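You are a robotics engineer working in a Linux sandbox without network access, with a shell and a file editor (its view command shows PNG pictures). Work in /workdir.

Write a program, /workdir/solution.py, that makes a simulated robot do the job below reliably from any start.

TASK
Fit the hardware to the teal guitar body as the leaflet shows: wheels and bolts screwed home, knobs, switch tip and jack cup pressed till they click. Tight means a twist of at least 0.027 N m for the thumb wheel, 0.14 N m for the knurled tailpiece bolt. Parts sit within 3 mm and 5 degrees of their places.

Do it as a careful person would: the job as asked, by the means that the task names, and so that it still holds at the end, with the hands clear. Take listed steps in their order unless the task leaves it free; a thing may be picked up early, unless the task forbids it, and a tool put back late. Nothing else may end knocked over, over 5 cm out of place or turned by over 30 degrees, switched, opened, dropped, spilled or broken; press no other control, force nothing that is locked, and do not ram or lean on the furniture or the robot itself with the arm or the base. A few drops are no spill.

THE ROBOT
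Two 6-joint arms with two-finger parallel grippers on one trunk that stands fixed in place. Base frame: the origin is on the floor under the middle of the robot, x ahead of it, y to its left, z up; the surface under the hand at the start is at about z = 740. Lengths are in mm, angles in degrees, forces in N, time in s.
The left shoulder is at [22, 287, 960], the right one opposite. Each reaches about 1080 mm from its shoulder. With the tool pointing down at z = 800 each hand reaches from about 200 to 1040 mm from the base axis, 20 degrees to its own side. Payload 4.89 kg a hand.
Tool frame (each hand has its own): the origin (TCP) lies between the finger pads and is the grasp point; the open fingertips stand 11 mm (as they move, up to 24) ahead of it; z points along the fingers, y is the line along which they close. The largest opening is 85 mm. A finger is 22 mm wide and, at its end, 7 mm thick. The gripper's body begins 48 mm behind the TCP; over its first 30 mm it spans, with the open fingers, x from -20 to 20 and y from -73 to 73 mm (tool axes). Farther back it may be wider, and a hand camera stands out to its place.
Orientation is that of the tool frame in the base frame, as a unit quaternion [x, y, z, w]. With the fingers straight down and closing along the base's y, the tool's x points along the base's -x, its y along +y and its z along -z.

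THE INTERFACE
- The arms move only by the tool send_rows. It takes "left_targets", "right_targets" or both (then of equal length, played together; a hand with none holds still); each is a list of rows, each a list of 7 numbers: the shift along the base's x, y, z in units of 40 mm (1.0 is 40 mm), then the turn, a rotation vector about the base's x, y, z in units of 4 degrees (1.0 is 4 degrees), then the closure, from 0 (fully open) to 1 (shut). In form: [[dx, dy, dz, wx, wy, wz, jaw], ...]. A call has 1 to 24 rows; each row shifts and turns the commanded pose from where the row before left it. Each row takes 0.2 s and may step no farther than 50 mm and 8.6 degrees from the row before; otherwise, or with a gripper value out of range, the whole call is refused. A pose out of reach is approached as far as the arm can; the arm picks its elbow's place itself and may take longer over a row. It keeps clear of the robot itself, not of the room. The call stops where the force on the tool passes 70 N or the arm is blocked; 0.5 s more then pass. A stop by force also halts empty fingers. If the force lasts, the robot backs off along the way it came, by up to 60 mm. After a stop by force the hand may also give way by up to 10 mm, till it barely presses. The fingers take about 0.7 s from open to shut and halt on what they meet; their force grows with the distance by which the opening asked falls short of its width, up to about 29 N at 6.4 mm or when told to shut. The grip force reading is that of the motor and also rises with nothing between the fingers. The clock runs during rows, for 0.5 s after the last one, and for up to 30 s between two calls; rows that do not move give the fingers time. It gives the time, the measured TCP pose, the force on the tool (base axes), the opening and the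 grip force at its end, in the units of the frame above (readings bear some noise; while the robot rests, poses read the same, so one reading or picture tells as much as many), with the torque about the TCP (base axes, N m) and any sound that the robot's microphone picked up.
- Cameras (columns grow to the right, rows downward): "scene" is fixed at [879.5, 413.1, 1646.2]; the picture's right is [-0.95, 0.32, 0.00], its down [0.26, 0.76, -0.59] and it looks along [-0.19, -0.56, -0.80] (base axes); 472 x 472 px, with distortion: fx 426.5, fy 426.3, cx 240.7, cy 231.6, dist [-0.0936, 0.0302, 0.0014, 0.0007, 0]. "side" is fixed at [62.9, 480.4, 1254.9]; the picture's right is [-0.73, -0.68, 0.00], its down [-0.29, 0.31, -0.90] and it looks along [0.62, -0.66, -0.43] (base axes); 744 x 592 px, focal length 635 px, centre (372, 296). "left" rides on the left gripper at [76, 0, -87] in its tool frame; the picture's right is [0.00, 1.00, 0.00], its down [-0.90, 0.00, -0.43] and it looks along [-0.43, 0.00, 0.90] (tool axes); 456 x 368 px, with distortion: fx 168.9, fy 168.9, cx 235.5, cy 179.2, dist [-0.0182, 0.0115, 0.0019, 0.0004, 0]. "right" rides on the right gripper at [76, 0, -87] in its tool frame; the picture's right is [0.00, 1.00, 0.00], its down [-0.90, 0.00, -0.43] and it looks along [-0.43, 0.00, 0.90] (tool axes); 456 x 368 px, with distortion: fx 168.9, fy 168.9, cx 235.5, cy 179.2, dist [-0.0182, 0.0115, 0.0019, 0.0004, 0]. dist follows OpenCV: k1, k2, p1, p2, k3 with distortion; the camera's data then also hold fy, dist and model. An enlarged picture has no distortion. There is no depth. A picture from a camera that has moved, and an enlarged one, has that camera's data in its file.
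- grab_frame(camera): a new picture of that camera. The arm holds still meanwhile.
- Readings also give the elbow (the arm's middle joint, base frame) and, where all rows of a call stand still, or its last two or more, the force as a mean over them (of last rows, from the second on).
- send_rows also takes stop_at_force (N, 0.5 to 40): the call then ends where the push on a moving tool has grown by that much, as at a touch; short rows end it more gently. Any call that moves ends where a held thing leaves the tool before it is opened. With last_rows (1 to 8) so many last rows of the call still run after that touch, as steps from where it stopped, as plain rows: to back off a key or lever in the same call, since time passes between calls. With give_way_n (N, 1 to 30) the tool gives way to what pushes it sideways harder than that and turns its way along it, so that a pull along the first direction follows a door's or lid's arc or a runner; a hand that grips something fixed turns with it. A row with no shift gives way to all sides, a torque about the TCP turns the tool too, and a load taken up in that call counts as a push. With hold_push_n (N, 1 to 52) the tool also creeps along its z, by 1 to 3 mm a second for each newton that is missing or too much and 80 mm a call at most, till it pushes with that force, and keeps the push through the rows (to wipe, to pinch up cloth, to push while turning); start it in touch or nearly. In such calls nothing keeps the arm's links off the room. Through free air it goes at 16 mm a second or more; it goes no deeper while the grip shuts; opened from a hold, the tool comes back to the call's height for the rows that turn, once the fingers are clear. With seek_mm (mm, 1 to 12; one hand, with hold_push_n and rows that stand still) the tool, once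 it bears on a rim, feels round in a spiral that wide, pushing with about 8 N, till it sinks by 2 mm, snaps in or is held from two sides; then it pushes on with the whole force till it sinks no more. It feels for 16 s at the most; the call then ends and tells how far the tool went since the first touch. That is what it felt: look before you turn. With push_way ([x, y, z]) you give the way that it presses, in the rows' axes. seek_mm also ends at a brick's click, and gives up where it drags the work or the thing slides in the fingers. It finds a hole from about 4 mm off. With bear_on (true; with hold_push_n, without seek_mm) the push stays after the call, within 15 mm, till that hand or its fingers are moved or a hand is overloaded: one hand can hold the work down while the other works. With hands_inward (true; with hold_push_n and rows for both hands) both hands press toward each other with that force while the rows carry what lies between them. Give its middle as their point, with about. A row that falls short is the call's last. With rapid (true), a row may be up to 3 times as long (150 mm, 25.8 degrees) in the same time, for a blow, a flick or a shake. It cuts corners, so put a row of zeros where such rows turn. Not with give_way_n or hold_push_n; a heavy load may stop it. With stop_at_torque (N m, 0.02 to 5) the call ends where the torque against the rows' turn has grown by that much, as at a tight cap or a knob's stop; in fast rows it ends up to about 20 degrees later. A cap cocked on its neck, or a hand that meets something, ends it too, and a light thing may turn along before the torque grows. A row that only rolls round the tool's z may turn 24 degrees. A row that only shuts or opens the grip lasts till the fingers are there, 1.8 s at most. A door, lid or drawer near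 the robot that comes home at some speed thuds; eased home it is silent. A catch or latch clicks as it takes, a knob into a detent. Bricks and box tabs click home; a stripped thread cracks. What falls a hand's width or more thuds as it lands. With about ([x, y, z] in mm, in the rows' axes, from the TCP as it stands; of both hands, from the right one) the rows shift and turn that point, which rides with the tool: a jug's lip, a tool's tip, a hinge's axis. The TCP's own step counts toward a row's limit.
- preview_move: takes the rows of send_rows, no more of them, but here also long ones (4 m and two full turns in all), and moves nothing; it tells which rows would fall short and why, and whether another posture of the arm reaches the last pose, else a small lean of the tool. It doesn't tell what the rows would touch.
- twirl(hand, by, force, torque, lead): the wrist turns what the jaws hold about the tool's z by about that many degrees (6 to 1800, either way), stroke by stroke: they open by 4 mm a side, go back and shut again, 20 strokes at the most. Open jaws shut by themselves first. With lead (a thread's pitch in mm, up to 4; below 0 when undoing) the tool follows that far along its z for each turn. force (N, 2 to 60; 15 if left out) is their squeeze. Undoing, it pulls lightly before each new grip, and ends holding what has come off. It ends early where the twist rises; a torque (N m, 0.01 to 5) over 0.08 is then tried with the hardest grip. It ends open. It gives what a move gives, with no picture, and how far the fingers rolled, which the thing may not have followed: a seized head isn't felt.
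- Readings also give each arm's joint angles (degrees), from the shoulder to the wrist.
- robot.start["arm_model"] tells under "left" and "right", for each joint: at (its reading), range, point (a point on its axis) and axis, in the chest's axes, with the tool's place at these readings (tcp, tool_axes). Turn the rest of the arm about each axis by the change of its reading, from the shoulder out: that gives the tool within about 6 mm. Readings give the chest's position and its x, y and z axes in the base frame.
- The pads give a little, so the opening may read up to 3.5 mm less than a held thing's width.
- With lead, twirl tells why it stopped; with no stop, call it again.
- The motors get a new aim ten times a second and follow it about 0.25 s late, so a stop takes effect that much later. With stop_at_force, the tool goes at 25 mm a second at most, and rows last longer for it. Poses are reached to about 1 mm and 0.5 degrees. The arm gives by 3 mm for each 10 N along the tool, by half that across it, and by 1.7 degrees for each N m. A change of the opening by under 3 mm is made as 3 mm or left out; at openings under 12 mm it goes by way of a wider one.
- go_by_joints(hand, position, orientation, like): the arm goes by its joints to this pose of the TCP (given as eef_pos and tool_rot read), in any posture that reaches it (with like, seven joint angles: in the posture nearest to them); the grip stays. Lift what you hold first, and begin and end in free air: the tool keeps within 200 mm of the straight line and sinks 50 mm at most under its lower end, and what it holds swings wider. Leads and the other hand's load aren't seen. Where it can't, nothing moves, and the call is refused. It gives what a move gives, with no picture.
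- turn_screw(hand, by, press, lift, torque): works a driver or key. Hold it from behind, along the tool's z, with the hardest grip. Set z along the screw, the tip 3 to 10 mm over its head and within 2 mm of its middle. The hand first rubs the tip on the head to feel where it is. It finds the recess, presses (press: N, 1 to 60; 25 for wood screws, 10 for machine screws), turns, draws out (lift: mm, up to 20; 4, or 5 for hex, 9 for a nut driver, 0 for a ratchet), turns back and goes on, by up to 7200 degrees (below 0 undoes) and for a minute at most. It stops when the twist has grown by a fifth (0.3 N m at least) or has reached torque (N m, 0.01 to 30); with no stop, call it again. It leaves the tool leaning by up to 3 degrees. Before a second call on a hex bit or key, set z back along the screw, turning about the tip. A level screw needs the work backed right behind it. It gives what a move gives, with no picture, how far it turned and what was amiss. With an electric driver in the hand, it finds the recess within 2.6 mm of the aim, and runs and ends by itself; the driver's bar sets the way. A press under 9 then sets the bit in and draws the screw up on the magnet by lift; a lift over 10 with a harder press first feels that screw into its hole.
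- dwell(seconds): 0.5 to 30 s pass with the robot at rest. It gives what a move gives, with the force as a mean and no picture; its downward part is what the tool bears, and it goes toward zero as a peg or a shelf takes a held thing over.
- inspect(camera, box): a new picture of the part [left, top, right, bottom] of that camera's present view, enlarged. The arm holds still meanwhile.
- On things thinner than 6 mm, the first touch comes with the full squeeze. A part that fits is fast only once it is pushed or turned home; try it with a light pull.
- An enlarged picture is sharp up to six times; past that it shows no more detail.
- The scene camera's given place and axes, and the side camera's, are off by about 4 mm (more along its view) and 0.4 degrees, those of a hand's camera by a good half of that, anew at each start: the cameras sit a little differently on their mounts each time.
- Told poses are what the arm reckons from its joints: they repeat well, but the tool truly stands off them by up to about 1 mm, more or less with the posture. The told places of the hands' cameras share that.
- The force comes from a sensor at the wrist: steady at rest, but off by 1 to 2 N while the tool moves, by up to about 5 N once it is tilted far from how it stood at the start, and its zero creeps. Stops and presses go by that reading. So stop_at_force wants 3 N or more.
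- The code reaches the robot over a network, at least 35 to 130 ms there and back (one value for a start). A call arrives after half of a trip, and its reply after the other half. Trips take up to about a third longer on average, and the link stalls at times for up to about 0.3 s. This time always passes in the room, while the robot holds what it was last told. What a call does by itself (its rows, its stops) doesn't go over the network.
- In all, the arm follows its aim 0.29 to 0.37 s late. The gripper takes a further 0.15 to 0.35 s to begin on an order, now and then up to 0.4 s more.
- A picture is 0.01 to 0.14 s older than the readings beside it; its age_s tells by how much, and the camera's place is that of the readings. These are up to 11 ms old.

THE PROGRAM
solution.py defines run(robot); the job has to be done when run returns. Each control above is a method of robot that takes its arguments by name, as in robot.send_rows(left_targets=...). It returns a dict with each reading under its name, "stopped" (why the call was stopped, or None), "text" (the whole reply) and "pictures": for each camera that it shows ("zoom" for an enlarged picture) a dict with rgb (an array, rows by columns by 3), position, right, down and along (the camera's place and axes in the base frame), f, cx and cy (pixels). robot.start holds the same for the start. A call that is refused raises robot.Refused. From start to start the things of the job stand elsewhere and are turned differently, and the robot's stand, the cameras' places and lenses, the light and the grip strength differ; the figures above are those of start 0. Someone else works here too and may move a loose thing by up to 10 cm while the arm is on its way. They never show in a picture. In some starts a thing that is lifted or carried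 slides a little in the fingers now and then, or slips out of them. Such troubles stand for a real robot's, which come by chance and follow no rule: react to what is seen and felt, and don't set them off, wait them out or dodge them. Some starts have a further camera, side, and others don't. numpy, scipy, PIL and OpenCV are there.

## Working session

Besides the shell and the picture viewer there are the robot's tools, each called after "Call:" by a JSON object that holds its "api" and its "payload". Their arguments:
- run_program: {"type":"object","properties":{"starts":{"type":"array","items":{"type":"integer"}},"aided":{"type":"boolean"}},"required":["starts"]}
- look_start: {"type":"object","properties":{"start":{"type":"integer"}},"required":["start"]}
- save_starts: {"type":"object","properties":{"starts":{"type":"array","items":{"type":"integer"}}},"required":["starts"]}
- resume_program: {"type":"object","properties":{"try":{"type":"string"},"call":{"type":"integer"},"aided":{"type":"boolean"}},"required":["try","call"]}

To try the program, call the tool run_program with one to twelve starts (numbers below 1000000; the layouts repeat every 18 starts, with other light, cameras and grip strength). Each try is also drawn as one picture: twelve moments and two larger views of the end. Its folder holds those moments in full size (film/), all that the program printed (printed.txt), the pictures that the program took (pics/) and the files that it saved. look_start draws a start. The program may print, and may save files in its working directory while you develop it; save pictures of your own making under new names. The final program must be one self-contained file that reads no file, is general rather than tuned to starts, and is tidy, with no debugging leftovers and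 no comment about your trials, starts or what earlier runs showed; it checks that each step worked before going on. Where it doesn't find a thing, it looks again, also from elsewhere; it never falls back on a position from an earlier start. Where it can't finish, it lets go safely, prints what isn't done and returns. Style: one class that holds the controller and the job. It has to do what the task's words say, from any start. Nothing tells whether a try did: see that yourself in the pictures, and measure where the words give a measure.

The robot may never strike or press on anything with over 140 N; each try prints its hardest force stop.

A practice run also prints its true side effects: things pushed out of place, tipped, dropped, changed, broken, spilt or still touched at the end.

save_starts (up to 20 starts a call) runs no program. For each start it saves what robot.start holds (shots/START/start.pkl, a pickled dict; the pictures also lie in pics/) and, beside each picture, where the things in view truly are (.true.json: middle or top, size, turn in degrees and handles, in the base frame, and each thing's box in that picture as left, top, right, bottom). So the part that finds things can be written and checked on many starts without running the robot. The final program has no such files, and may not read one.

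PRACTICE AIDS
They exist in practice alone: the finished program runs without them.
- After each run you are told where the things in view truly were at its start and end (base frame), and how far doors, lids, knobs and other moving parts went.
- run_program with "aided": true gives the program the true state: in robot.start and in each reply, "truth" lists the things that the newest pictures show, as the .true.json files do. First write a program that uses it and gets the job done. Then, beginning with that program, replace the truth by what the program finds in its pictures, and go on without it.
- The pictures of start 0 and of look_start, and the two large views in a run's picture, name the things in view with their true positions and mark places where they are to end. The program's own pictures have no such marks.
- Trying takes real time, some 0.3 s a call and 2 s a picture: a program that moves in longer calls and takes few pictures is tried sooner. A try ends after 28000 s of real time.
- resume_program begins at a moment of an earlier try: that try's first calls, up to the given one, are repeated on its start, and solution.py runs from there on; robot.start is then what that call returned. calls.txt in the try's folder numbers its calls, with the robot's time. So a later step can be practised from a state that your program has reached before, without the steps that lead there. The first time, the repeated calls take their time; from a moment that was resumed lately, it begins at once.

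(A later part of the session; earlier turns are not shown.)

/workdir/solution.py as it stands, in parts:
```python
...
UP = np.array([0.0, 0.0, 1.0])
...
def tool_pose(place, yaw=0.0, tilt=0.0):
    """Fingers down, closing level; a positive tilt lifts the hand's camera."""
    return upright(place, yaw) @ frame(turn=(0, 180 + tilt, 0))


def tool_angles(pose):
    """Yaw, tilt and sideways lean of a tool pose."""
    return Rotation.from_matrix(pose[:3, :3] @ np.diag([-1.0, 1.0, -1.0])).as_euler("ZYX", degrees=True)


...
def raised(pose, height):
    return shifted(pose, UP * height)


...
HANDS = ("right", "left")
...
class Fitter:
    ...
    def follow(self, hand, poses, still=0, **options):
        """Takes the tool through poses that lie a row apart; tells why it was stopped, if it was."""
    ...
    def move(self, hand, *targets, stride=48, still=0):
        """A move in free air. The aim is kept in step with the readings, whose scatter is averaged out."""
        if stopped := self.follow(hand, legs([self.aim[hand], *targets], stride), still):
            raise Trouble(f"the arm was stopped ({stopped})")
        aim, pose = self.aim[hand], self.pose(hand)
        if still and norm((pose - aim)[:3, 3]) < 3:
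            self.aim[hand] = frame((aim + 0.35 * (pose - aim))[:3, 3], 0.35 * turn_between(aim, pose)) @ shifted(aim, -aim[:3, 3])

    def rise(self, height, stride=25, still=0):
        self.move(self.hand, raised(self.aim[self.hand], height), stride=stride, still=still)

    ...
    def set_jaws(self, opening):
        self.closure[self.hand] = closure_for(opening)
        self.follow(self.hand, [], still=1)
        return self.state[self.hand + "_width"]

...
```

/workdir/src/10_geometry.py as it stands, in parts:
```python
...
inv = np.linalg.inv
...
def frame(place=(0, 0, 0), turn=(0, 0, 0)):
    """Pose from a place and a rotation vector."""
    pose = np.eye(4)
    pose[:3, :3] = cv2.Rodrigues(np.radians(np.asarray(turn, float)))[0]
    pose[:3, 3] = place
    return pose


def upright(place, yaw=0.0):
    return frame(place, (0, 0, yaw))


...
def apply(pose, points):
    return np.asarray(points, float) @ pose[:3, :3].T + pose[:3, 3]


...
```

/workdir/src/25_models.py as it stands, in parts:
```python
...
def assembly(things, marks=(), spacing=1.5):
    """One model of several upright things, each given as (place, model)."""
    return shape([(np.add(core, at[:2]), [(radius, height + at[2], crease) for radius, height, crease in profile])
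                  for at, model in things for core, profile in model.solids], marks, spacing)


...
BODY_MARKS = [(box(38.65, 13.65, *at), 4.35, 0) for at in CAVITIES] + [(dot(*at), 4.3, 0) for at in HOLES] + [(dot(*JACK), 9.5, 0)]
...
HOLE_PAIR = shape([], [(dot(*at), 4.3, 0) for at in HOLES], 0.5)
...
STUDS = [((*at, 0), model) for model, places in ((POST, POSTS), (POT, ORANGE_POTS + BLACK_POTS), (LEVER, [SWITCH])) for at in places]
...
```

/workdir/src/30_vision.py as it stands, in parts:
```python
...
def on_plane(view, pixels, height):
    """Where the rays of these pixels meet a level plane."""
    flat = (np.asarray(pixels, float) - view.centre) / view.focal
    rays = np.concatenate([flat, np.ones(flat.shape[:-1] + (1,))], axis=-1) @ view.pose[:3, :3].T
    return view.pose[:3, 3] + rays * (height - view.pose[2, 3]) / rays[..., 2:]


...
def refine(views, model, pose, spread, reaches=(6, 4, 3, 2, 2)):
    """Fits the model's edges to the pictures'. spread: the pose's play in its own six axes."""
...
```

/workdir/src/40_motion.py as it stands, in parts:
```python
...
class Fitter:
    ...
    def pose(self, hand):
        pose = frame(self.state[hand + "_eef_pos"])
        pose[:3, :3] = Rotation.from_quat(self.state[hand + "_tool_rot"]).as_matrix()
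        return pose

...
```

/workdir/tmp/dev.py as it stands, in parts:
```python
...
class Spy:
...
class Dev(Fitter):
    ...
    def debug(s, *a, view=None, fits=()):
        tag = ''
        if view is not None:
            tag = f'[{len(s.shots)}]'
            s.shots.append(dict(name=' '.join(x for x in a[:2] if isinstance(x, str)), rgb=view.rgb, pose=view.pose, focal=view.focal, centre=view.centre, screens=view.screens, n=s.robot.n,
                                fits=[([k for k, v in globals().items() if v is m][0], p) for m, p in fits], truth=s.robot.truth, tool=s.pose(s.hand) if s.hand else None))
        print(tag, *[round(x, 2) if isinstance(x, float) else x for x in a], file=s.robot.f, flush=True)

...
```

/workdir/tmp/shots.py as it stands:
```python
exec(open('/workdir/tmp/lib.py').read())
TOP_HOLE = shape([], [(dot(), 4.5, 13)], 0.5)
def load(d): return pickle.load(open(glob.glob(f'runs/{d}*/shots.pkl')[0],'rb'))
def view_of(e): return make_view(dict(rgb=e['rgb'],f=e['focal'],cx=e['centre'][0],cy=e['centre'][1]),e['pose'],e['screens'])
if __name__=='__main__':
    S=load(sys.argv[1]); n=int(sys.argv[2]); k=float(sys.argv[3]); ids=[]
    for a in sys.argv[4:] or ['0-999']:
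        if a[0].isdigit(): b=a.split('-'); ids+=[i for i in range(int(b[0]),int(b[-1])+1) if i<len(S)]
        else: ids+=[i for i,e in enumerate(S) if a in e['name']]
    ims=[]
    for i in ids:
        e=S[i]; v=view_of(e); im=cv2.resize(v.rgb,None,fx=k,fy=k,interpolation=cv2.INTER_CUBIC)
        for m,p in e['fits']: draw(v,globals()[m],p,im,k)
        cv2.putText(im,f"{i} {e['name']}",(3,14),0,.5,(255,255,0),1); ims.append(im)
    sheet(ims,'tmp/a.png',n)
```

```bash
cd /workdir && cat > tmp/g2.py <<'E'
exec(open('/workdir/tmp/shots.py').read().split("if __name__")[0])
for d in ('016_start54','016_start55','016_start56','016_start57'):
    S=load(d); print(d)
    for i,e in enumerate(S):
        if e['name'] in('holes','body') and i<40:
            v=view_of(e)
            if e['name']=='holes': p=refine([v],HOLE_PAIR,e['fits'][0][1],(9,9,30,0,0,3),(2,2,2))
            else:
                t=[t for t in e['truth'] if t['name']=='teal guitar body']
                if not t: continue
                t=t[0]; p=refine([v],assembly(STUDS,BODY_MARKS),upright((*t['centre'][:2],785),t['yaw']+90)@frame((0,98.7,0)),(9,9,30,0,0,3))
            print(i,e['name'],round(p[2,3]-785,2),round(v.pose[2,3]-785),round(v.focal),v.centre,v.pose[:3,2],end=' | ' if e['name']=='holes' and i%2==0 else '\n')
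E
python tmp/g2.py; python tmp/shots.py 016_start57 4 1 2 3 6 7
```

```text
016_start54
2 holes -1.82 289 1012 [220.7 209.4] [ 0.43 -0.   -0.9 ] | 3 holes -2.01 145 519 [221.9 218.7] [ 0.43 -0.   -0.9 ]
4 holes -2.14 145 614 [218.8 198.5] [ 0.08  0.42 -0.9 ] | 5 holes -2.13 145 615 [232.2 200.3] [ 0.08 -0.43 -0.9 ]
6 holes -1.99 289 1011 [224.9 203.5] [ 0.43 -0.   -0.9 ] | 7 holes -1.25 145 524 [227.7 213.8] [ 0.43  0.   -0.9 ]
8 holes -1.46 145 617 [221.6 195.9] [ 0.07  0.43 -0.9 ] | 9 holes -1.36 145 616 [233.2 194.7] [ 0.07 -0.42 -0.9 ]
016_start55
2 holes -3.01 290 1011 [238.8 200.5] [ 0.4  -0.14 -0.9 ] | 3 holes -2.91 122 581 [232.9 224.2] [ 0.65 -0.   -0.76]
4 holes -3.12 122 618 [238.3 192.7] [ 0.11 -0.64 -0.76] | 5 holes -1.08 290 1012 [228.6 206.2] [ 0.43  0.   -0.9 ]
6 holes -0.62 144 522 [227.5 214.4] [ 0.43 -0.   -0.9 ] | 7 holes -0.67 145 617 [224.  193.7] [ 0.07  0.43 -0.9 ]
8 holes -0.51 145 617 [230.1 196.4] [ 0.07 -0.43 -0.9 ] | 016_start56
2 holes 2.27 290 1012 [220.2 207.8] [ 0.43 -0.   -0.9 ] | 3 holes 1.72 145 522 [222.8 215.9] [ 0.43 -0.   -0.9 ]
4 holes 1.56 145 618 [214.1 195.9] [ 0.07  0.42 -0.9 ] | 5 holes 1.57 145 615 [224.1 198.4] [ 0.07 -0.42 -0.9 ]
6 holes -2.24 291 1011 [227.4 203.5] [ 0.43 -0.   -0.9 ] | 7 holes -1.96 145 522 [228.9 215.8] [ 0.43 -0.   -0.9 ]
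8 holes -1.76 145 619 [221.7 194. ] [ 0.07  0.43 -0.9 ] | 9 holes -1.55 145 619 [232.9 196.4] [ 0.07 -0.43 -0.9 ]
016_start57
2 holes -4.33 290 1011 [233.4 207.2] [ 0.4  -0.15 -0.9 ] | 3 holes -3.47 123 578 [233.  227.3] [ 0.65 -0.   -0.76]
4 holes -3.32 122 694 [203.1 218.3] [ 0.5   0.42 -0.76] | 5 holes -3.85 122 615 [239.9 195.5] [ 0.11 -0.64 -0.76]
6 holes 6.01 290 1011 [230.9 206. ] [ 0.43  0.   -0.9 ] | 7 holes 3.82 145 523 [228.8 215.5] [ 0.43  0.   -0.9 ]
8 holes 2.62 145 619 [223.6 195.7] [ 0.08  0.42 -0.9 ] | 9 holes 3.82 146 620 [228.4 194.3] [ 0.08 -0.42 -0.9 ]
```

View /workdir/tmp/a.png

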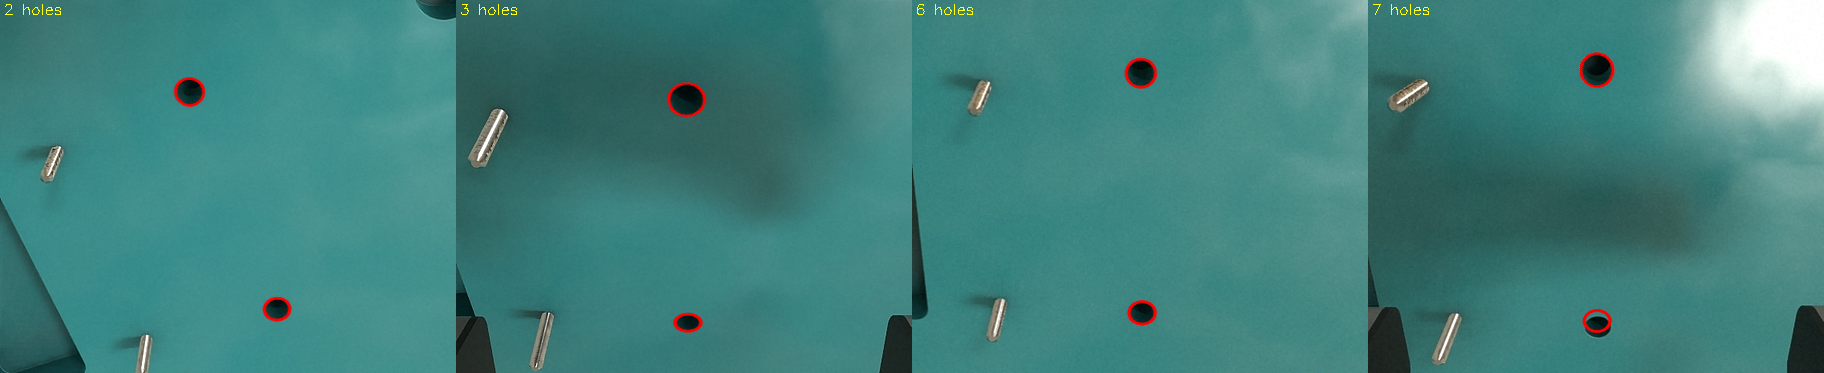

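```bash
cd /workdir && python - <<'E'
import pickle,glob
s=pickle.load(open(glob.glob('shots/*/start.pkl')[0],'rb'))
print(s['arm_model']['right']['range'], s['arm_model']['right']['axis'][-1], s['arm_model']['right']['at'])
E
cat > tmp/exp5.py <<'E'

def run(robot):
    print(list(robot.start.keys()))
    s = Dev.__new__(Dev); s.shots = []; s.robot = Spy(robot); s.state = robot.start; s.hand = h = 'right'; s.clicked = False
    s.aim = {k: s.pose(k) for k in HANDS}; s.closure = {'right': 1.0, 'left': 0.0}
    c = s.aim[h][:3, 3].copy(); c[2] = 785 + 2.5 + 23.6
    def roll(to, step=22, **o):
        a = s.state[h + '_joint angles'][-1]; turn = to - a; aim = s.aim[h]
        r = s.follow(h, [aim @ frame(turn=(0, 0, p)) for p in np.linspace(0, turn, int(abs(turn) / step) + 2)[1:]], **o)
        s.debug('joint', s.state[h + '_joint angles'][-1], s.state[h + '_torque'], s.state['text'][:0], r)
        return r
    s.set_jaws(24.5)
    s.move(h, tool_pose(c, 0), still=1)
    stops = 0
    for k in range(14):
        roll(-150)
        s.follow(h, [], still=2)
        s.set_jaws(16)
        if roll(150, stop_at_torque=0.05):
            s.follow(h, [], still=3); stops += 1
            s.aim[h] = tool_pose(c, tool_angles(s.pose(h))[0])
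        s.set_jaws(24.5)
        t = [t for t in s.robot.truth if t['name'] == 'thumb wheel'] if s.robot.truth else None
        if stops == 3: break
    robot.grab_frame(camera='right')
    roll(-100); s.set_jaws(0)
    for k in range(8):
        roll(-100 + 8 * (k + 1), step=4, still=2)
    s.set_jaws(24.5); s.rise(30)
    robot.grab_frame(camera='right')
E
cat src/*.py tmp/dev.py tmp/exp5.py > solution.py
```

```text
[[-170.0, 170.0], [-95.0, 112.0], [0.0, 0.0], [2.0, 164.0], [-66.0, 273.0], [-170.0, 170.0], [-175.0, 175.0]] [0.0001, 0.0002, -1.0] [-18.74, 11.87, 0.0, 85.51, 97.38, 89.99, -18.76]
```

Call:
{"api": "resume_program", "payload": {"try": "016_start55", "call": 106, "aided": true}}

```text
start 55: the program ran to its end; ended at 243 s after 39 calls; force stops 0; side effects: none; picture: runs/017_start55/film.png
truly, at the start (base frame, mm): cream pickup middle [873.0, -621.0, 754.0], turned 106.0 degrees; cream pickup middle [734.0, -644.0, 754.0], turned 8.0 degrees; six-saddle bridge middle [652.0, -620.0, 746.0], turned 119.0 degrees; tailpiece middle [554.0, -608.0, 746.0], turned -44.0 degrees; cream switch ring middle [682.0, -5.0, 765.0], turned -90.0 degrees; thumb wheel middle [730.0, 20.0, 766.0], turned -90.0 degrees; knurled tailpiece bolt middle [845.0, 20.0, 758.0], turned -90.0 degrees; orange ribbed knob middle [609.0, -46.0, 748.0], turned -67.0 degrees; black ribbed knob middle [925.0, 44.0, 748.0], turned -29.0 degrees; thumb wheel middle [730.0, -30.0, 766.0], turned -90.0 degrees; knurled tailpiece bolt middle [845.0, -30.0, 758.0], turned -90.0 degrees; orange ribbed knob middle [592.0, 79.0, 748.0], turned -108.0 degrees; black ribbed knob middle [534.0, -53.0, 748.0], turned 16.0 degrees; cream switch tip middle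 [784.0, -9.0, 761.0], turned -136.0 degrees; jack cup middle [785.0, -30.0, 759.0], turned -90.0 degrees; teal guitar body middle [710.0, -322.0, 775.0], turned -90.0 degrees
truly, at the end (base frame, mm): cream pickup middle [726.0, -399.0, 783.0], turned 88.0 degrees; cream pickup middle [730.0, -303.0, 783.0], turned 88.0 degrees; six-saddle bridge middle [652.0, -620.0, 746.0], turned 119.0 degrees; tailpiece middle [554.0, -608.0, 746.0], turned -44.0 degrees; cream switch ring middle [682.0, -5.0, 765.0], turned -90.0 degrees; thumb wheel middle [730.0, 20.0, 766.0], turned -90.0 degrees; knurled tailpiece bolt middle [845.0, 20.0, 758.0], turned -90.0 degrees; orange ribbed knob middle [609.0, -46.0, 748.0], turned -67.0 degrees; black ribbed knob middle [925.0, 44.0, 748.0], turned -29.0 degrees; thumb wheel middle [694.0, -259.0, 794.0], turned 166.0 degrees; knurled tailpiece bolt middle [845.0, -30.0, 758.0], turned -90.0 degrees; orange ribbed knob middle [592.0, 79.0, 748.0], turned -108.0 degrees; black ribbed knob middle [534.0, -53.0, 748.0], turned 16.0 degrees; cream switch tip middle [784.0, -9.0, 761.0], turned -136.0 degrees; jack cup middle [785.0, -30.0, 759.0], turned -90.0 degrees; teal guitar body middle [729.0, -313.0, 775.0], turned -92.0 degrees
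['stopped', 'text', 'time', 'left_eef_pos', 'left_tool_rot', 'left_force', 'left_torque', 'left_width', 'left_grasp_force', 'left_joint angles', 'left_elbow', 'right_eef_pos', 'right_tool_rot', 'right_force', 'right_torque', 'right_width', 'right_grasp_force', 'right_joint angles', 'right_elbow', "right joints allow a turn about the tool's z of", 'chest position', 'chest axes', 'stopped in row 13 (right hand)', 'truth', 'pictures', 'arm_model']
```

```bash
cd /workdir && cut -c1-250 runs/017_start55/log.txt
```

```text
  #1 t187/1 r 1  [673.0, -270.4, 816.7] [-0.1, 0.7, 0.6] F[0.0, 0.4, 0.2] Tz-0.01 w24.8 g0.0 
  #2 t188/2 r 2  [673.2, -269.6, 811.5] [-0.1, -0.1, -0.3] F[-0.2, 1.0, 1.5] Tz-0.01 w24.4 g0.0 
  #3 t190/3 r 7  [673.2, -270.0, 811.1] [151.8, 0.3, -0.1] F[-0.4, 0.5, 0.3] Tz-0.01 w24.8 g0.0 
 joint -150.2 [-0.04, 0.01, -0.01]  None
  #4 t191/2 r 2  [673.3, -270.1, 811.1] [151.6, 0.3, -0.1] F[-0.4, 0.6, 0.1] Tz-0.02 w24.8 g0.1 
  #5 t192/2 r 1  [673.3, -270.1, 811.2] [151.6, 0.3, -0.1] F[0.4, 0.5, 0.0] Tz0.0 w20.1 g18.0 
  #6 t196/10 r 14 {'stop_at_torque': 0.05} [673.1, -269.8, 810.6] [-148.2, 0.1, -0.2] F[0.7, -0.1, 0.1] Tz0.0 w20.1 g17.2 
 joint 149.7 [0.0, -0.02, 0.0]  None
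  #7 t198/2 r 1  [673.1, -269.7, 811.5] [-148.2, 0.1, -0.2] F[-0.1, 0.5, 0.1] Tz-0.01 w24.8 g0.0 
  #8 t201/6 r 14  [673.8, -270.5, 812.4] [151.3, 0.5, -0.3] F[1.1, -2.2, 3.9] Tz-0.05 w26.4 g0.0 
 joint -149.8 [-0.03, -0.09, -0.05]  None
  #9 t202/2 r 2  [673.7, -270.5, 812.4] [151.4, 0.5, -0.3] F[1.0, -2.2, 3.5] Tz-0.06 w26.4 g0.2 
  #10 t204/2 r 1  [673.8, -270.6, 814.1] [151.8, 0.2, -0.3] F[-0.5, -1.2, 5.1] Tz-0.03 w17.2 g0.2 
  #11 t204/3 r 14 {'stop_at_torque': 0.05} [673.6, -270.5, 814.6] [140.6, 0.2, -0.4] F[-0.6, -4.4, 1.9] Tz0.05 w16.5 g0.1 stopped in row 3 (right hand): the torque grew by the amount asked; the commanded pose is now the measured one
 joint -139.2 [0.04, 0.08, 0.05]  stopped in row 3 (right hand): the torque grew by the amount asked; the commanded pose is now the measured one
  #12 t206/2 r 3  [673.8, -270.0, 814.2] [145.4, 0.2, -0.5] F[-0.4, -2.6, 2.1] Tz-0.05 w16.8 g0.0 
  #13 t207/2 r 1  [671.9, -270.2, 813.4] [145.6, 0.0, -0.3] F[-1.9, -2.0, -1.3] Tz-0.04 w25.7 g0.0 
  #14 t208/1 r 1  [673.0, -270.7, 812.9] [151.4, 0.1, -0.0] F[-1.3, -2.7, 0.1] Tz-0.05 w25.7 g0.1 
 joint -150.0 [-0.14, 0.04, -0.05]  None
  #15 t209/2 r 2  [672.6, -270.4, 813.1] [151.4, -0.0, -0.1] F[-1.9, -2.4, -0.3] Tz-0.05 w25.7 g0.0 
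  #16 t211/2 r 1  [672.5, -269.9, 814.4] [151.4, -0.0, -0.5] F[-1.5, -1.2, 0.7] Tz-0.03 w15.8 g0.1 
  #17 t212/1 r 14 {'stop_at_torque': 0.05} [672.5, -269.7, 814.5] [124.2, -0.1, -0.5] F[-0.6, -1.4, 1.1] Tz-0.01 w15.5 g0.0 stopped in row 4 (right hand): the torque grew by the amount asked; the commanded pose is now the measured one
 joint -122.8 [-0.08, 0.15, -0.01]  stopped in row 4 (right hand): the torque grew by the amount asked; the commanded pose is now the measured one
  #18 t213/2 r 3  [672.4, -269.4, 814.5] [125.4, -0.1, -0.5] F[-1.3, -0.9, 0.0] Tz-0.02 w15.5 g0.1 
  #19 t214/1 r 1  [671.4, -270.1, 814.1] [125.3, -0.2, -0.3] F[-3.2, -2.2, -0.4] Tz-0.04 w25.1 g0.0 
  #20 t215/2 r 2  [671.8, -270.0, 813.9] [151.2, -0.2, -0.4] F[-2.5, -2.2, -1.0] Tz-0.02 w25.7 g0.0 
 joint -150.0 [-0.11, 0.07, -0.02]  None
  #21 t216/2 r 2  [671.7, -269.9, 813.9] [151.3, -0.3, -0.5] F[-2.5, -2.2, -0.5] Tz-0.03 w25.7 g0.1 
  #22 t218/1 r 1  [673.0, -269.8, 815.1] [151.2, -0.3, -0.5] F[-1.2, -1.7, 0.8] Tz-0.03 w15.8 g0.2 
  #23 t221/3 r 14 {'stop_at_torque': 0.05} [670.2, -267.9, 814.1] [-15.3, 0.3, -0.4] F[-1.0, 0.0, 0.0] Tz0.04 w15.5 g0.0 stopped in row 10 (right hand): the torque grew by the amount asked; the commanded pose is now the measured one
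 joint 17.1 [-0.03, -0.05, 0.04]  stopped in row 10 (right hand): the torque grew by the amount asked; the commanded pose is now the measured one
  #24 t222/2 r 3  [670.5, -267.8, 813.9] [-13.6, 0.2, -0.4] F[-2.2, 0.4, 0.3] Tz0.02 w15.5 g0.0 
  #25 t223/2 r 1  [670.5, -267.8, 813.9] [-13.6, 0.2, -0.4] F[-0.3, 0.6, -0.1] Tz0.0 w24.4 g0.0 
  #26 t225/3 r 6  [670.3, -268.0, 813.8] [101.8, 0.2, -0.1] F[-2.4, -1.3, 0.0] Tz0.0 w24.4 g0.1 
 joint -100.1 [0.01, 0.0, 0.0]  None
  #27 t227/2 r 1  [671.0, -268.1, 814.1] [101.9, 0.1, -0.2] F[0.0, 0.3, 0.1] Tz0.0 w0.0 g29.8 
  #28 t228/2 r 5  [671.0, -268.1, 814.2] [93.6, 0.1, -0.2] F[-0.1, 0.4, -0.4] Tz0.01 w0.0 g29.9 
 joint -91.8 [-0.05, -0.01, 0.01]  None
  #29 t230/2 r 4  [671.0, -268.1, 814.2] [85.8, 0.1, -0.2] F[0.1, 0.2, -0.1] Tz0.0 w0.0 g29.9 
 joint -84.1 [-0.04, 0.02, 0.0]  None
  #30 t232/2 r 5  [671.0, -268.1, 814.2] [77.8, 0.1, -0.3] F[-0.1, 0.5, 0.2] Tz0.0 w0.0 g30.1 
 joint -76.1 [-0.08, -0.02, 0.0]  None
  #31 t233/2 r 5  [670.9, -268.1, 814.2] [69.8, 0.1, -0.3] F[-0.2, 0.2, 0.1] Tz-0.01 w0.0 g29.5 
 joint -68.0 [-0.05, -0.03, -0.01]  None
  #32 t235/2 r 5  [670.9, -268.1, 814.2] [61.6, 0.1, -0.4] F[0.1, 0.4, 0.1] Tz0.0 w0.0 g30.0 
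 joint -59.9 [-0.05, 0.03, 0.0]  None
  #33 t237/2 r 4  [670.9, -268.1, 814.2] [53.9, 0.1, -0.4] F[0.0, 0.2, 0.3] Tz0.0 w0.0 g29.2 
 joint -52.1 [-0.04, 0.0, 0.0]  None
  #34 t238/2 r 5  [670.9, -268.1, 814.2] [45.6, 0.1, -0.3] F[0.0, 0.4, 0.1] Tz0.0 w0.0 g29.6 
 joint -44.0 [-0.06, 0.0, 0.0]  None
  #35 t240/2 r 5  [670.9, -268.1, 814.2] [37.7, 0.1, -0.3] F[-0.1, 0.3, -0.3] Tz-0.01 w0.0 g29.8 
 joint -35.9 [-0.04, -0.02, -0.01]  None
  #36 t242/3 r 1  [670.6, -267.8, 814.4] [37.7, 0.1, -0.3] F[-1.4, 1.4, 0.4] Tz0.0 w24.8 g0.1 
  #37 t243/1 r 2  [670.9, -268.3, 843.7] [37.7, 0.1, -0.3] F[0.2, 0.4, -0.2] Tz-0.02 w24.8 g0.1 
```

```bash
cd /workdir && cat > tmp/exp5.py <<'E'

def run(robot):
    s = Dev.__new__(Dev); s.shots = []; s.robot = Spy(robot); s.state = robot.start; s.hand = h = 'right'; s.clicked = False
    s.aim = {k: s.pose(k) for k in HANDS}; s.closure = {'right': 1.0, 'left': 0.0}
    c = s.aim[h][:3, 3].copy(); c[2] = 785 + 2.5 + 23.6
    def rolls(aim, turn, step=22):
        return [aim @ frame(turn=(0, 0, p)) for p in np.linspace(0, turn, int(abs(turn) / step) + 2)[1:]]
    def body():
        robot.grab_frame(camera='right'); r = s.robot.grab_frame(camera='scene')
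        s.debug([(t['centre'], t['yaw']) for t in r['truth'] if t['name'] in ('teal guitar body', 'thumb wheel') and t['centre'][2] > 770])
    def back():
        up = raised(s.aim[h], 12); top = tool_pose(c + UP * 12, 90)
        s.follow(h, [up, up] + rolls(up, tool_angles(up)[0] - 90) + [top, top], still=1)
        s.move(h, tool_pose(c, 90), stride=8)
    s.set_jaws(25)
    stops = 0
    for k in range(16):
        back()
        s.set_jaws(16)
        if s.follow(h, rolls(s.aim[h], 180), stop_at_torque=0.05):
            s.follow(h, [], still=3); stops += 1
        s.set_jaws(25); body()
        if stops == 3: break
    back(); s.set_jaws(0)
    for k in range(7):
        s.follow(h, rolls(s.aim[h], 8, 5), still=2)
    s.set_jaws(24.5); s.rise(30)
    body()
E
cat src/*.py tmp/dev.py tmp/exp5.py > solution.py
```

```text
(no output)
```

Call:
{"api": "resume_program", "payload": {"try": "016_start55", "call": 106, "aided": true}}

```text
start 55: the program ran to its end; ended at 349 s after 116 calls; force stops 0; side effects: none; picture: runs/018_start55/film.png
truly, at the start (base frame, mm): cream pickup middle [873.0, -621.0, 754.0], turned 106.0 degrees; cream pickup middle [734.0, -644.0, 754.0], turned 8.0 degrees; six-saddle bridge middle [652.0, -620.0, 746.0], turned 119.0 degrees; tailpiece middle [554.0, -608.0, 746.0], turned -44.0 degrees; cream switch ring middle [682.0, -5.0, 765.0], turned -90.0 degrees; thumb wheel middle [730.0, 20.0, 766.0], turned -90.0 degrees; knurled tailpiece bolt middle [845.0, 20.0, 758.0], turned -90.0 degrees; orange ribbed knob middle [609.0, -46.0, 748.0], turned -67.0 degrees; black ribbed knob middle [925.0, 44.0, 748.0], turned -29.0 degrees; thumb wheel middle [730.0, -30.0, 766.0], turned -90.0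 degrees; knurled tailpiece bolt middle [845.0, -30.0, 758.0], turned -90.0 degrees; orange ribbed knob middle [592.0, 79.0, 748.0], turned -108.0 degrees; black ribbed knob middle [534.0, -53.0, 748.0], turned 16.0 degrees; cream switch tip middle [784.0, -9.0, 761.0], turned -136.0 degrees; jack cup middle [785.0, -30.0, 759.0], turned -90.0 degrees; teal guitar body middle [710.0, -322.0, 775.0], turned -90.0 degrees
truly, at the end (base frame, mm): cream pickup middle [710.0, -408.0, 783.0], turned 90.0 degrees; cream pickup middle [710.0, -312.0, 783.0], turned 90.0 degrees; six-saddle bridge middle [652.0, -620.0, 746.0], turned 119.0 degrees; tailpiece middle [554.0, -608.0, 746.0], turned -44.0 degrees; cream switch ring middle [682.0, -5.0, 765.0], turned -90.0 degrees; thumb wheel middle [730.0, 20.0, 766.0], turned -90.0 degrees; knurled tailpiece bolt middle [845.0, 20.0, 758.0], turned -90.0 degrees; orange ribbed knob middle [609.0, -46.0, 748.0], turned -67.0 degrees; black ribbed knob middle [925.0, 44.0, 748.0], turned -29.0 degrees; thumb wheel middle [673.0, -270.0, 790.0], turned -90.0 degrees; knurled tailpiece bolt middle [845.0, -30.0, 758.0], turned -90.0 degrees; orange ribbed knob middle [592.0, 79.0, 748.0], turned -108.0 degrees; black ribbed knob middle [534.0, -53.0, 748.0], turned 16.0 degrees; cream switch tip middle [784.0, -9.0, 761.0], turned -136.0 degrees; jack cup middle [785.0, -30.0, 759.0], turned -90.0 degrees; teal guitar body middle [710.0, -322.0, 775.0], turned -90.0 degrees
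```

```bash
cd /workdir; cut -c1-190 runs/018_start55/log.txt | grep -v -e 'w2[45].. g0' 
```

```text
  #4 t192/2 r 1  [672.9, -270.3, 811.0] [89.8, -0.1, -0.2] F[-0.3, 0.1, 0.4] Tz-0.01 w20.1 g18.2 
  #5 t195/6 r 9 {'stop_at_torque': 0.05} [673.0, -270.0, 810.6] [-90.1, 0.1, -0.2] F[-0.5, 0.4, -0.1] Tz0.0 w20.1 g17.5 
 [([673.0, -270.0, 794.0], 90.0), ([710.0, -322.0, 775.0], -90.0)]
  #10 t203/2 r 1  [672.8, -269.8, 810.8] [89.8, -0.0, -0.2] F[-0.4, 0.1, 0.3] Tz0.01 w20.1 g18.0 
  #11 t205/4 r 9 {'stop_at_torque': 0.05} [672.9, -269.9, 810.5] [-90.0, 0.0, -0.2] F[0.2, 0.3, 0.4] Tz0.01 w20.1 g17.6 
 [([673.0, -270.0, 794.0], -90.0), ([710.0, -322.0, 775.0], -90.0)]
  #16 t213/2 r 1  [672.9, -270.3, 810.9] [89.8, -0.1, -0.1] F[-0.5, 0.6, -0.1] Tz-0.02 w20.1 g17.3 
  #17 t216/7 r 9 {'stop_at_torque': 0.05} [672.9, -269.9, 810.6] [-90.2, 0.2, -0.1] F[-0.1, 0.7, 0.3] Tz0.0 w20.1 g18.3 
 [([673.0, -270.0, 794.0], 90.0), ([710.0, -322.0, 775.0], -90.0)]
  #22 t224/2 r 1  [672.7, -269.8, 811.1] [89.9, -0.2, 0.0] F[-0.2, 0.5, 0.4] Tz0.01 w20.1 g17.7 
  #23 t226/5 r 9 {'stop_at_torque': 0.05} [672.7, -269.9, 810.7] [-90.2, -0.1, -0.1] F[-0.2, 0.3, 0.2] Tz0.01 w20.1 g17.5 
 [([673.0, -270.0, 793.0], -90.0), ([710.0, -322.0, 775.0], -90.0)]
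  #28 t234/2 r 1  [672.9, -270.2, 810.7] [89.9, -0.1, -0.2] F[0.4, -0.1, 0.7] Tz0.0 w20.1 g17.3 
  #29 t236/6 r 9 {'stop_at_torque': 0.05} [673.0, -269.9, 810.3] [-90.2, 0.1, -0.2] F[0.5, 0.7, 0.1] Tz0.0 w20.1 g17.0 
 [([673.0, -270.0, 793.0], 90.0), ([710.0, -322.0, 775.0], -90.0)]
  #34 t244/2 r 1  [673.0, -269.8, 811.2] [90.2, -0.2, -0.0] F[-0.3, 0.5, 0.7] Tz-0.01 w20.1 g17.5 
  #35 t247/8 r 9 {'stop_at_torque': 0.05} [673.1, -270.1, 810.8] [-90.1, -0.2, -0.2] F[-0.2, 0.0, 0.3] Tz0.01 w20.1 g17.5 
 [([673.0, -270.0, 793.0], -90.0), ([710.0, -322.0, 775.0], -90.0)]
  #40 t255/2 r 1  [672.7, -270.2, 811.1] [89.7, -0.0, -0.2] F[-0.3, 0.5, 0.2] Tz0.0 w20.1 g17.1 
  #41 t258/9 r 9 {'stop_at_torque': 0.05} [672.9, -269.7, 810.7] [-89.9, 0.1, -0.2] F[0.1, 0.4, 0.6] Tz0.01 w20.1 g17.6 
 [([673.0, -270.0, 792.0], 90.0), ([710.0, -322.0, 775.0], -90.0)]
  #46 t266/3 r 1  [672.8, -269.7, 811.4] [90.0, 0.2, 0.0] F[0.1, 0.4, 0.7] Tz0.01 w20.1 g17.6 
  #47 t268/7 r 9 {'stop_at_torque': 0.05} [672.8, -270.2, 811.1] [-90.0, 0.0, -0.2] F[0.0, 0.6, 0.1] Tz0.01 w20.1 g17.3 
 [([673.0, -270.0, 792.0], -89.0), ([710.0, -322.0, 775.0], -90.0)]
  #52 t276/2 r 1  [672.8, -270.3, 811.3] [89.7, -0.1, -0.2] F[-0.1, 0.6, 0.6] Tz0.01 w20.1 g17.6 
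  #53 t279/7 r 9 {'stop_at_torque': 0.05} [673.0, -269.9, 810.9] [-90.2, 0.1, -0.2] F[-0.2, 0.0, 0.4] Tz0.0 w20.1 g17.5 
 [([673.0, -270.0, 792.0], 91.0), ([710.0, -322.0, 775.0], -90.0)]
  #58 t286/2 r 1  [672.8, -269.8, 811.4] [89.8, 0.1, -0.1] F[0.1, 0.3, 0.3] Tz0.01 w20.1 g17.4 
  #59 t289/6 r 9 {'stop_at_torque': 0.05} [672.8, -270.1, 811.0] [-90.0, 0.0, -0.2] F[-0.4, 0.2, -0.2] Tz0.02 w20.1 g17.7 
 [([673.0, -270.0, 791.0], -89.0), ([710.0, -322.0, 775.0], -90.0)]
  #64 t296/2 r 1  [672.7, -270.0, 811.1] [89.7, -0.0, -0.2] F[0.0, 0.8, 0.8] Tz0.0 w20.1 g16.8 
  #65 t299/7 r 9 {'stop_at_torque': 0.05} [672.9, -269.7, 810.8] [-90.2, 0.2, -0.3] F[0.2, 1.0, 0.4] Tz0.01 w20.1 g17.9 
 [([673.0, -270.0, 791.0], 91.0), ([710.0, -322.0, 775.0], -90.0)]
  #70 t307/2 r 1  [672.9, -269.9, 811.0] [89.8, 0.2, -0.2] F[0.7, 0.6, 0.1] Tz-0.01 w20.1 g17.3 
  #71 t310/7 r 9 {'stop_at_torque': 0.05} [673.0, -270.2, 810.6] [-90.2, 0.1, -0.1] F[0.2, 0.4, 0.2] Tz0.03 w20.1 g17.3 stopped in row 9 (right hand): the torque grew by the amount asked; th
  #72 t311/3 r 3  [673.0, -270.2, 810.6] [-90.2, 0.1, -0.1] F[0.1, 0.5, 0.2] Tz0.02 w20.1 g17.6 
 [([673.0, -270.0, 791.0], -89.0), ([710.0, -322.0, 775.0], -90.0)]
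  #77 t319/2 r 1  [672.9, -270.0, 811.3] [90.2, 0.2, 0.0] F[0.1, 1.0, 0.4] Tz0.0 w20.1 g16.6 
  #78 t320/2 r 9 {'stop_at_torque': 0.05} [672.8, -270.1, 811.3] [85.9, 0.2, -0.0] F[0.2, 0.6, 0.7] Tz-0.03 w19.1 g16.2 stopped in row 2 (right hand): the torque grew by the amount asked; th
  #79 t321/3 r 3  [672.8, -270.1, 811.3] [87.2, 0.2, -0.0] F[0.6, 0.4, 0.5] Tz-0.01 w19.1 g17.6 
 [([673.0, -270.0, 791.0], -77.0), ([710.0, -322.0, 775.0], -90.0)]
  #84 t327/2 r 1  [672.9, -270.1, 810.9] [91.3, 0.2, -0.1] F[0.6, 0.8, 0.5] Tz-0.01 w19.5 g17.9 
  #85 t328/2 r 9 {'stop_at_torque': 0.05} [672.9, -270.1, 811.0] [81.3, 0.2, -0.1] F[-0.1, 0.6, 0.7] Tz0.04 w20.1 g18.3 stopped in row 3 (right hand): the torque grew by the amount asked; th
  #86 t330/2 r 3  [672.9, -270.1, 811.0] [84.6, 0.2, -0.1] F[0.3, 0.4, 0.3] Tz0.0 w20.1 g17.9 
 [([673.0, -270.0, 791.0], -70.0), ([710.0, -322.0, 775.0], -90.0)]
  #91 t336/2 r 1  [672.9, -270.1, 811.3] [93.2, 0.2, -0.2] F[0.1, 0.8, 0.7] Tz0.02 w19.1 g36.7 
  #92 t338/3 r 4  [672.9, -270.1, 811.3] [85.7, 0.2, -0.1] F[0.1, 0.7, 0.6] Tz0.04 w19.1 g36.8 
  #93 t339/3 r 4  [672.9, -270.0, 811.2] [77.3, 0.1, -0.2] F[0.3, 0.4, 0.4] Tz0.05 w19.1 g37.4 
  #94 t340/4 r 4  [672.9, -270.0, 811.2] [70.0, 0.1, -0.1] F[0.1, 0.8, 0.6] Tz0.27 w19.5 g36.8 
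  #95 t342/3 r 4  [672.9, -270.0, 811.2] [61.7, 0.1, -0.1] F[0.2, 0.6, -0.1] Tz0.23 w20.1 g37.1 
  #96 t344/3 r 4  [672.9, -269.9, 811.2] [53.7, 0.2, -0.1] F[0.0, -0.1, 0.1] Tz0.11 w20.1 g36.4 
  #97 t345/3 r 4  [672.9, -269.9, 811.2] [45.4, 0.1, -0.2] F[0.4, 0.5, 0.3] Tz0.15 w19.1 g37.0 
  #98 t347/3 r 4  [672.9, -269.9, 811.2] [37.8, 0.0, -0.1] F[0.6, 0.4, 0.4] Tz0.27 w19.5 g36.4 
 [([673.0, -270.0, 790.0], -90.0), ([710.0, -322.0, 775.0], -90.0)]
```

```bash
cd /workdir && cat > tmp/g3.py <<'E'
exec(open('/workdir/tmp/shots.py').read().split("if __name__")[0])
S=load('016_start57'); v=view_of(S[49]); t=[t for t in S[47]['truth']]
for x in t:
    if x['name'] in('teal guitar body',) or 'mat' in x['name'] or 'bridge' in x['name']: print(x)
B=inv(upright((765,-273+98.7,785),0))
print(apply(B,on_plane(v,[(337,419),(444,419),(444,560),(337,560)],785)), apply(B,on_plane(v,[(341,555),(438,555)],769)))
print(apply(inv(upright((760,-272.5+98.7,785))),on_plane(v,[(82,600),(653,600)],743)))
v=view_of(S[47]); print(apply(inv(upright((760,-272.5+98.7,785))),on_plane(v,[(33,30),(420,28),(363,287),(92,287)],743)))
E
python tmp/g3.py; sed -n '/^\[21\] sight/,/^\[23\]/p' runs/016_start57/log.txt | cut -c1-150;  python tmp/shots.py 016_start57 3 1 21-23
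```

```text
{'name': 'six-saddle bridge', 'centre': [762.0, -454.0, 776.0], 'size': [13.0, 88.0, 13.0], 'yaw': -172.0, 'tilt': 0, 'foot_top_z': [769.0, 782.0]}
[[ -29.03 -218.41    0.  ]
 [  28.17 -218.41    0.  ]
 [  28.17 -293.79    0.  ]
 [ -29.03 -293.79    0.  ]] [[ -24.94 -296.05  -16.  ]
 [  29.17 -296.05  -16.  ]]
[[-171.04 -331.38  -42.  ]
 [ 169.07 -331.38  -42.  ]]
[[-171.38 -329.69  -42.  ]
 [-171.86  129.29  -42.  ]
 [ 170.06  130.26  -42.  ]
 [ 169.17 -330.14  -42.  ]]
[21] sight pickup [ 1.73 -1.05  0.13] 0.0 [np.float64(0.6)]
  #75 t146/1 r 2  [944.1, -603.1, 793.8] [-42.0, -35.0, 0.4] F[0.1, 0.2, -1.2] Tz-0.03 w85.1 g0.0 
  #76 t148/1 r 5 {'stop_at_force': 5} [944.1, -603.2, 780.1] [-42.0, -35.0, 0.4] F[0.9, 0.4, -1.4] Tz-0.07 w85.1 g0.1 
  #77 t150/2 r 1  [945.0, -602.4, 786.3] [-41.6, -35.6, 0.5] F[1.9, 1.3, 9.3] Tz-0.01 w38.7 g42.7 
  #78 t152/1 r 4  [944.2, -603.1, 804.2] [-41.6, -35.1, 0.3] F[0.5, 0.4, -2.7] Tz-0.08 w37.6 g38.9 
  #79 t156/4 r 18  [797.8, -111.6, 864.8] [-0.0, -35.0, 0.1] F[0.3, -0.1, -1.8] Tz-0.01 w37.6 g38.9 
[22] hold pickup [-9.07  4.23  0.08] [-0.23 -0.3   0.22] 0.11
  #81 t158/1 r 3  [806.8, -115.9, 832.0] [-0.5, -34.8, 0.9] F[0.3, 0.9, 3.7] Tz-0.03 w37.6 g38.7 
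  #82 t159/1 r 5 {'stop_at_force': 3} [806.8, -115.9, 832.0] [-0.5, -34.9, 0.9] F[0.8, 0.8, 0.3] Tz-0.07 w37.6 g38.5 stopped in row 3 (rightF's lin
  #83 t160/1 r 1  [806.8, -115.8, 832.0] [-0.2, -34.7, 0.3] F[0.7, 0.3, -0.3] Tz-0.02 w41.3 g0.1 
 plan right [ 0.21 -0.    0.  ] [ 804.92 -111.16  822.4 ] 49.0 False
  #84 t161/1 r 1  [806.8, -115.8, 848.7] [-0.2, -34.7, 0.3] F[0.3, 0.8, -0.9] Tz-0.08 w41.3 g0.0 
  #85 t163/2 r 7  [804.8, -111.1, 867.2] [0.2, 0.2, 0.1] F[0.2, 0.4, 0.0] Tz-0.02 w49.3 g0.0 
[23] sight pickup [ 8.89 -3.72  0.37] 0.0 [np.float64(0.8)]
```

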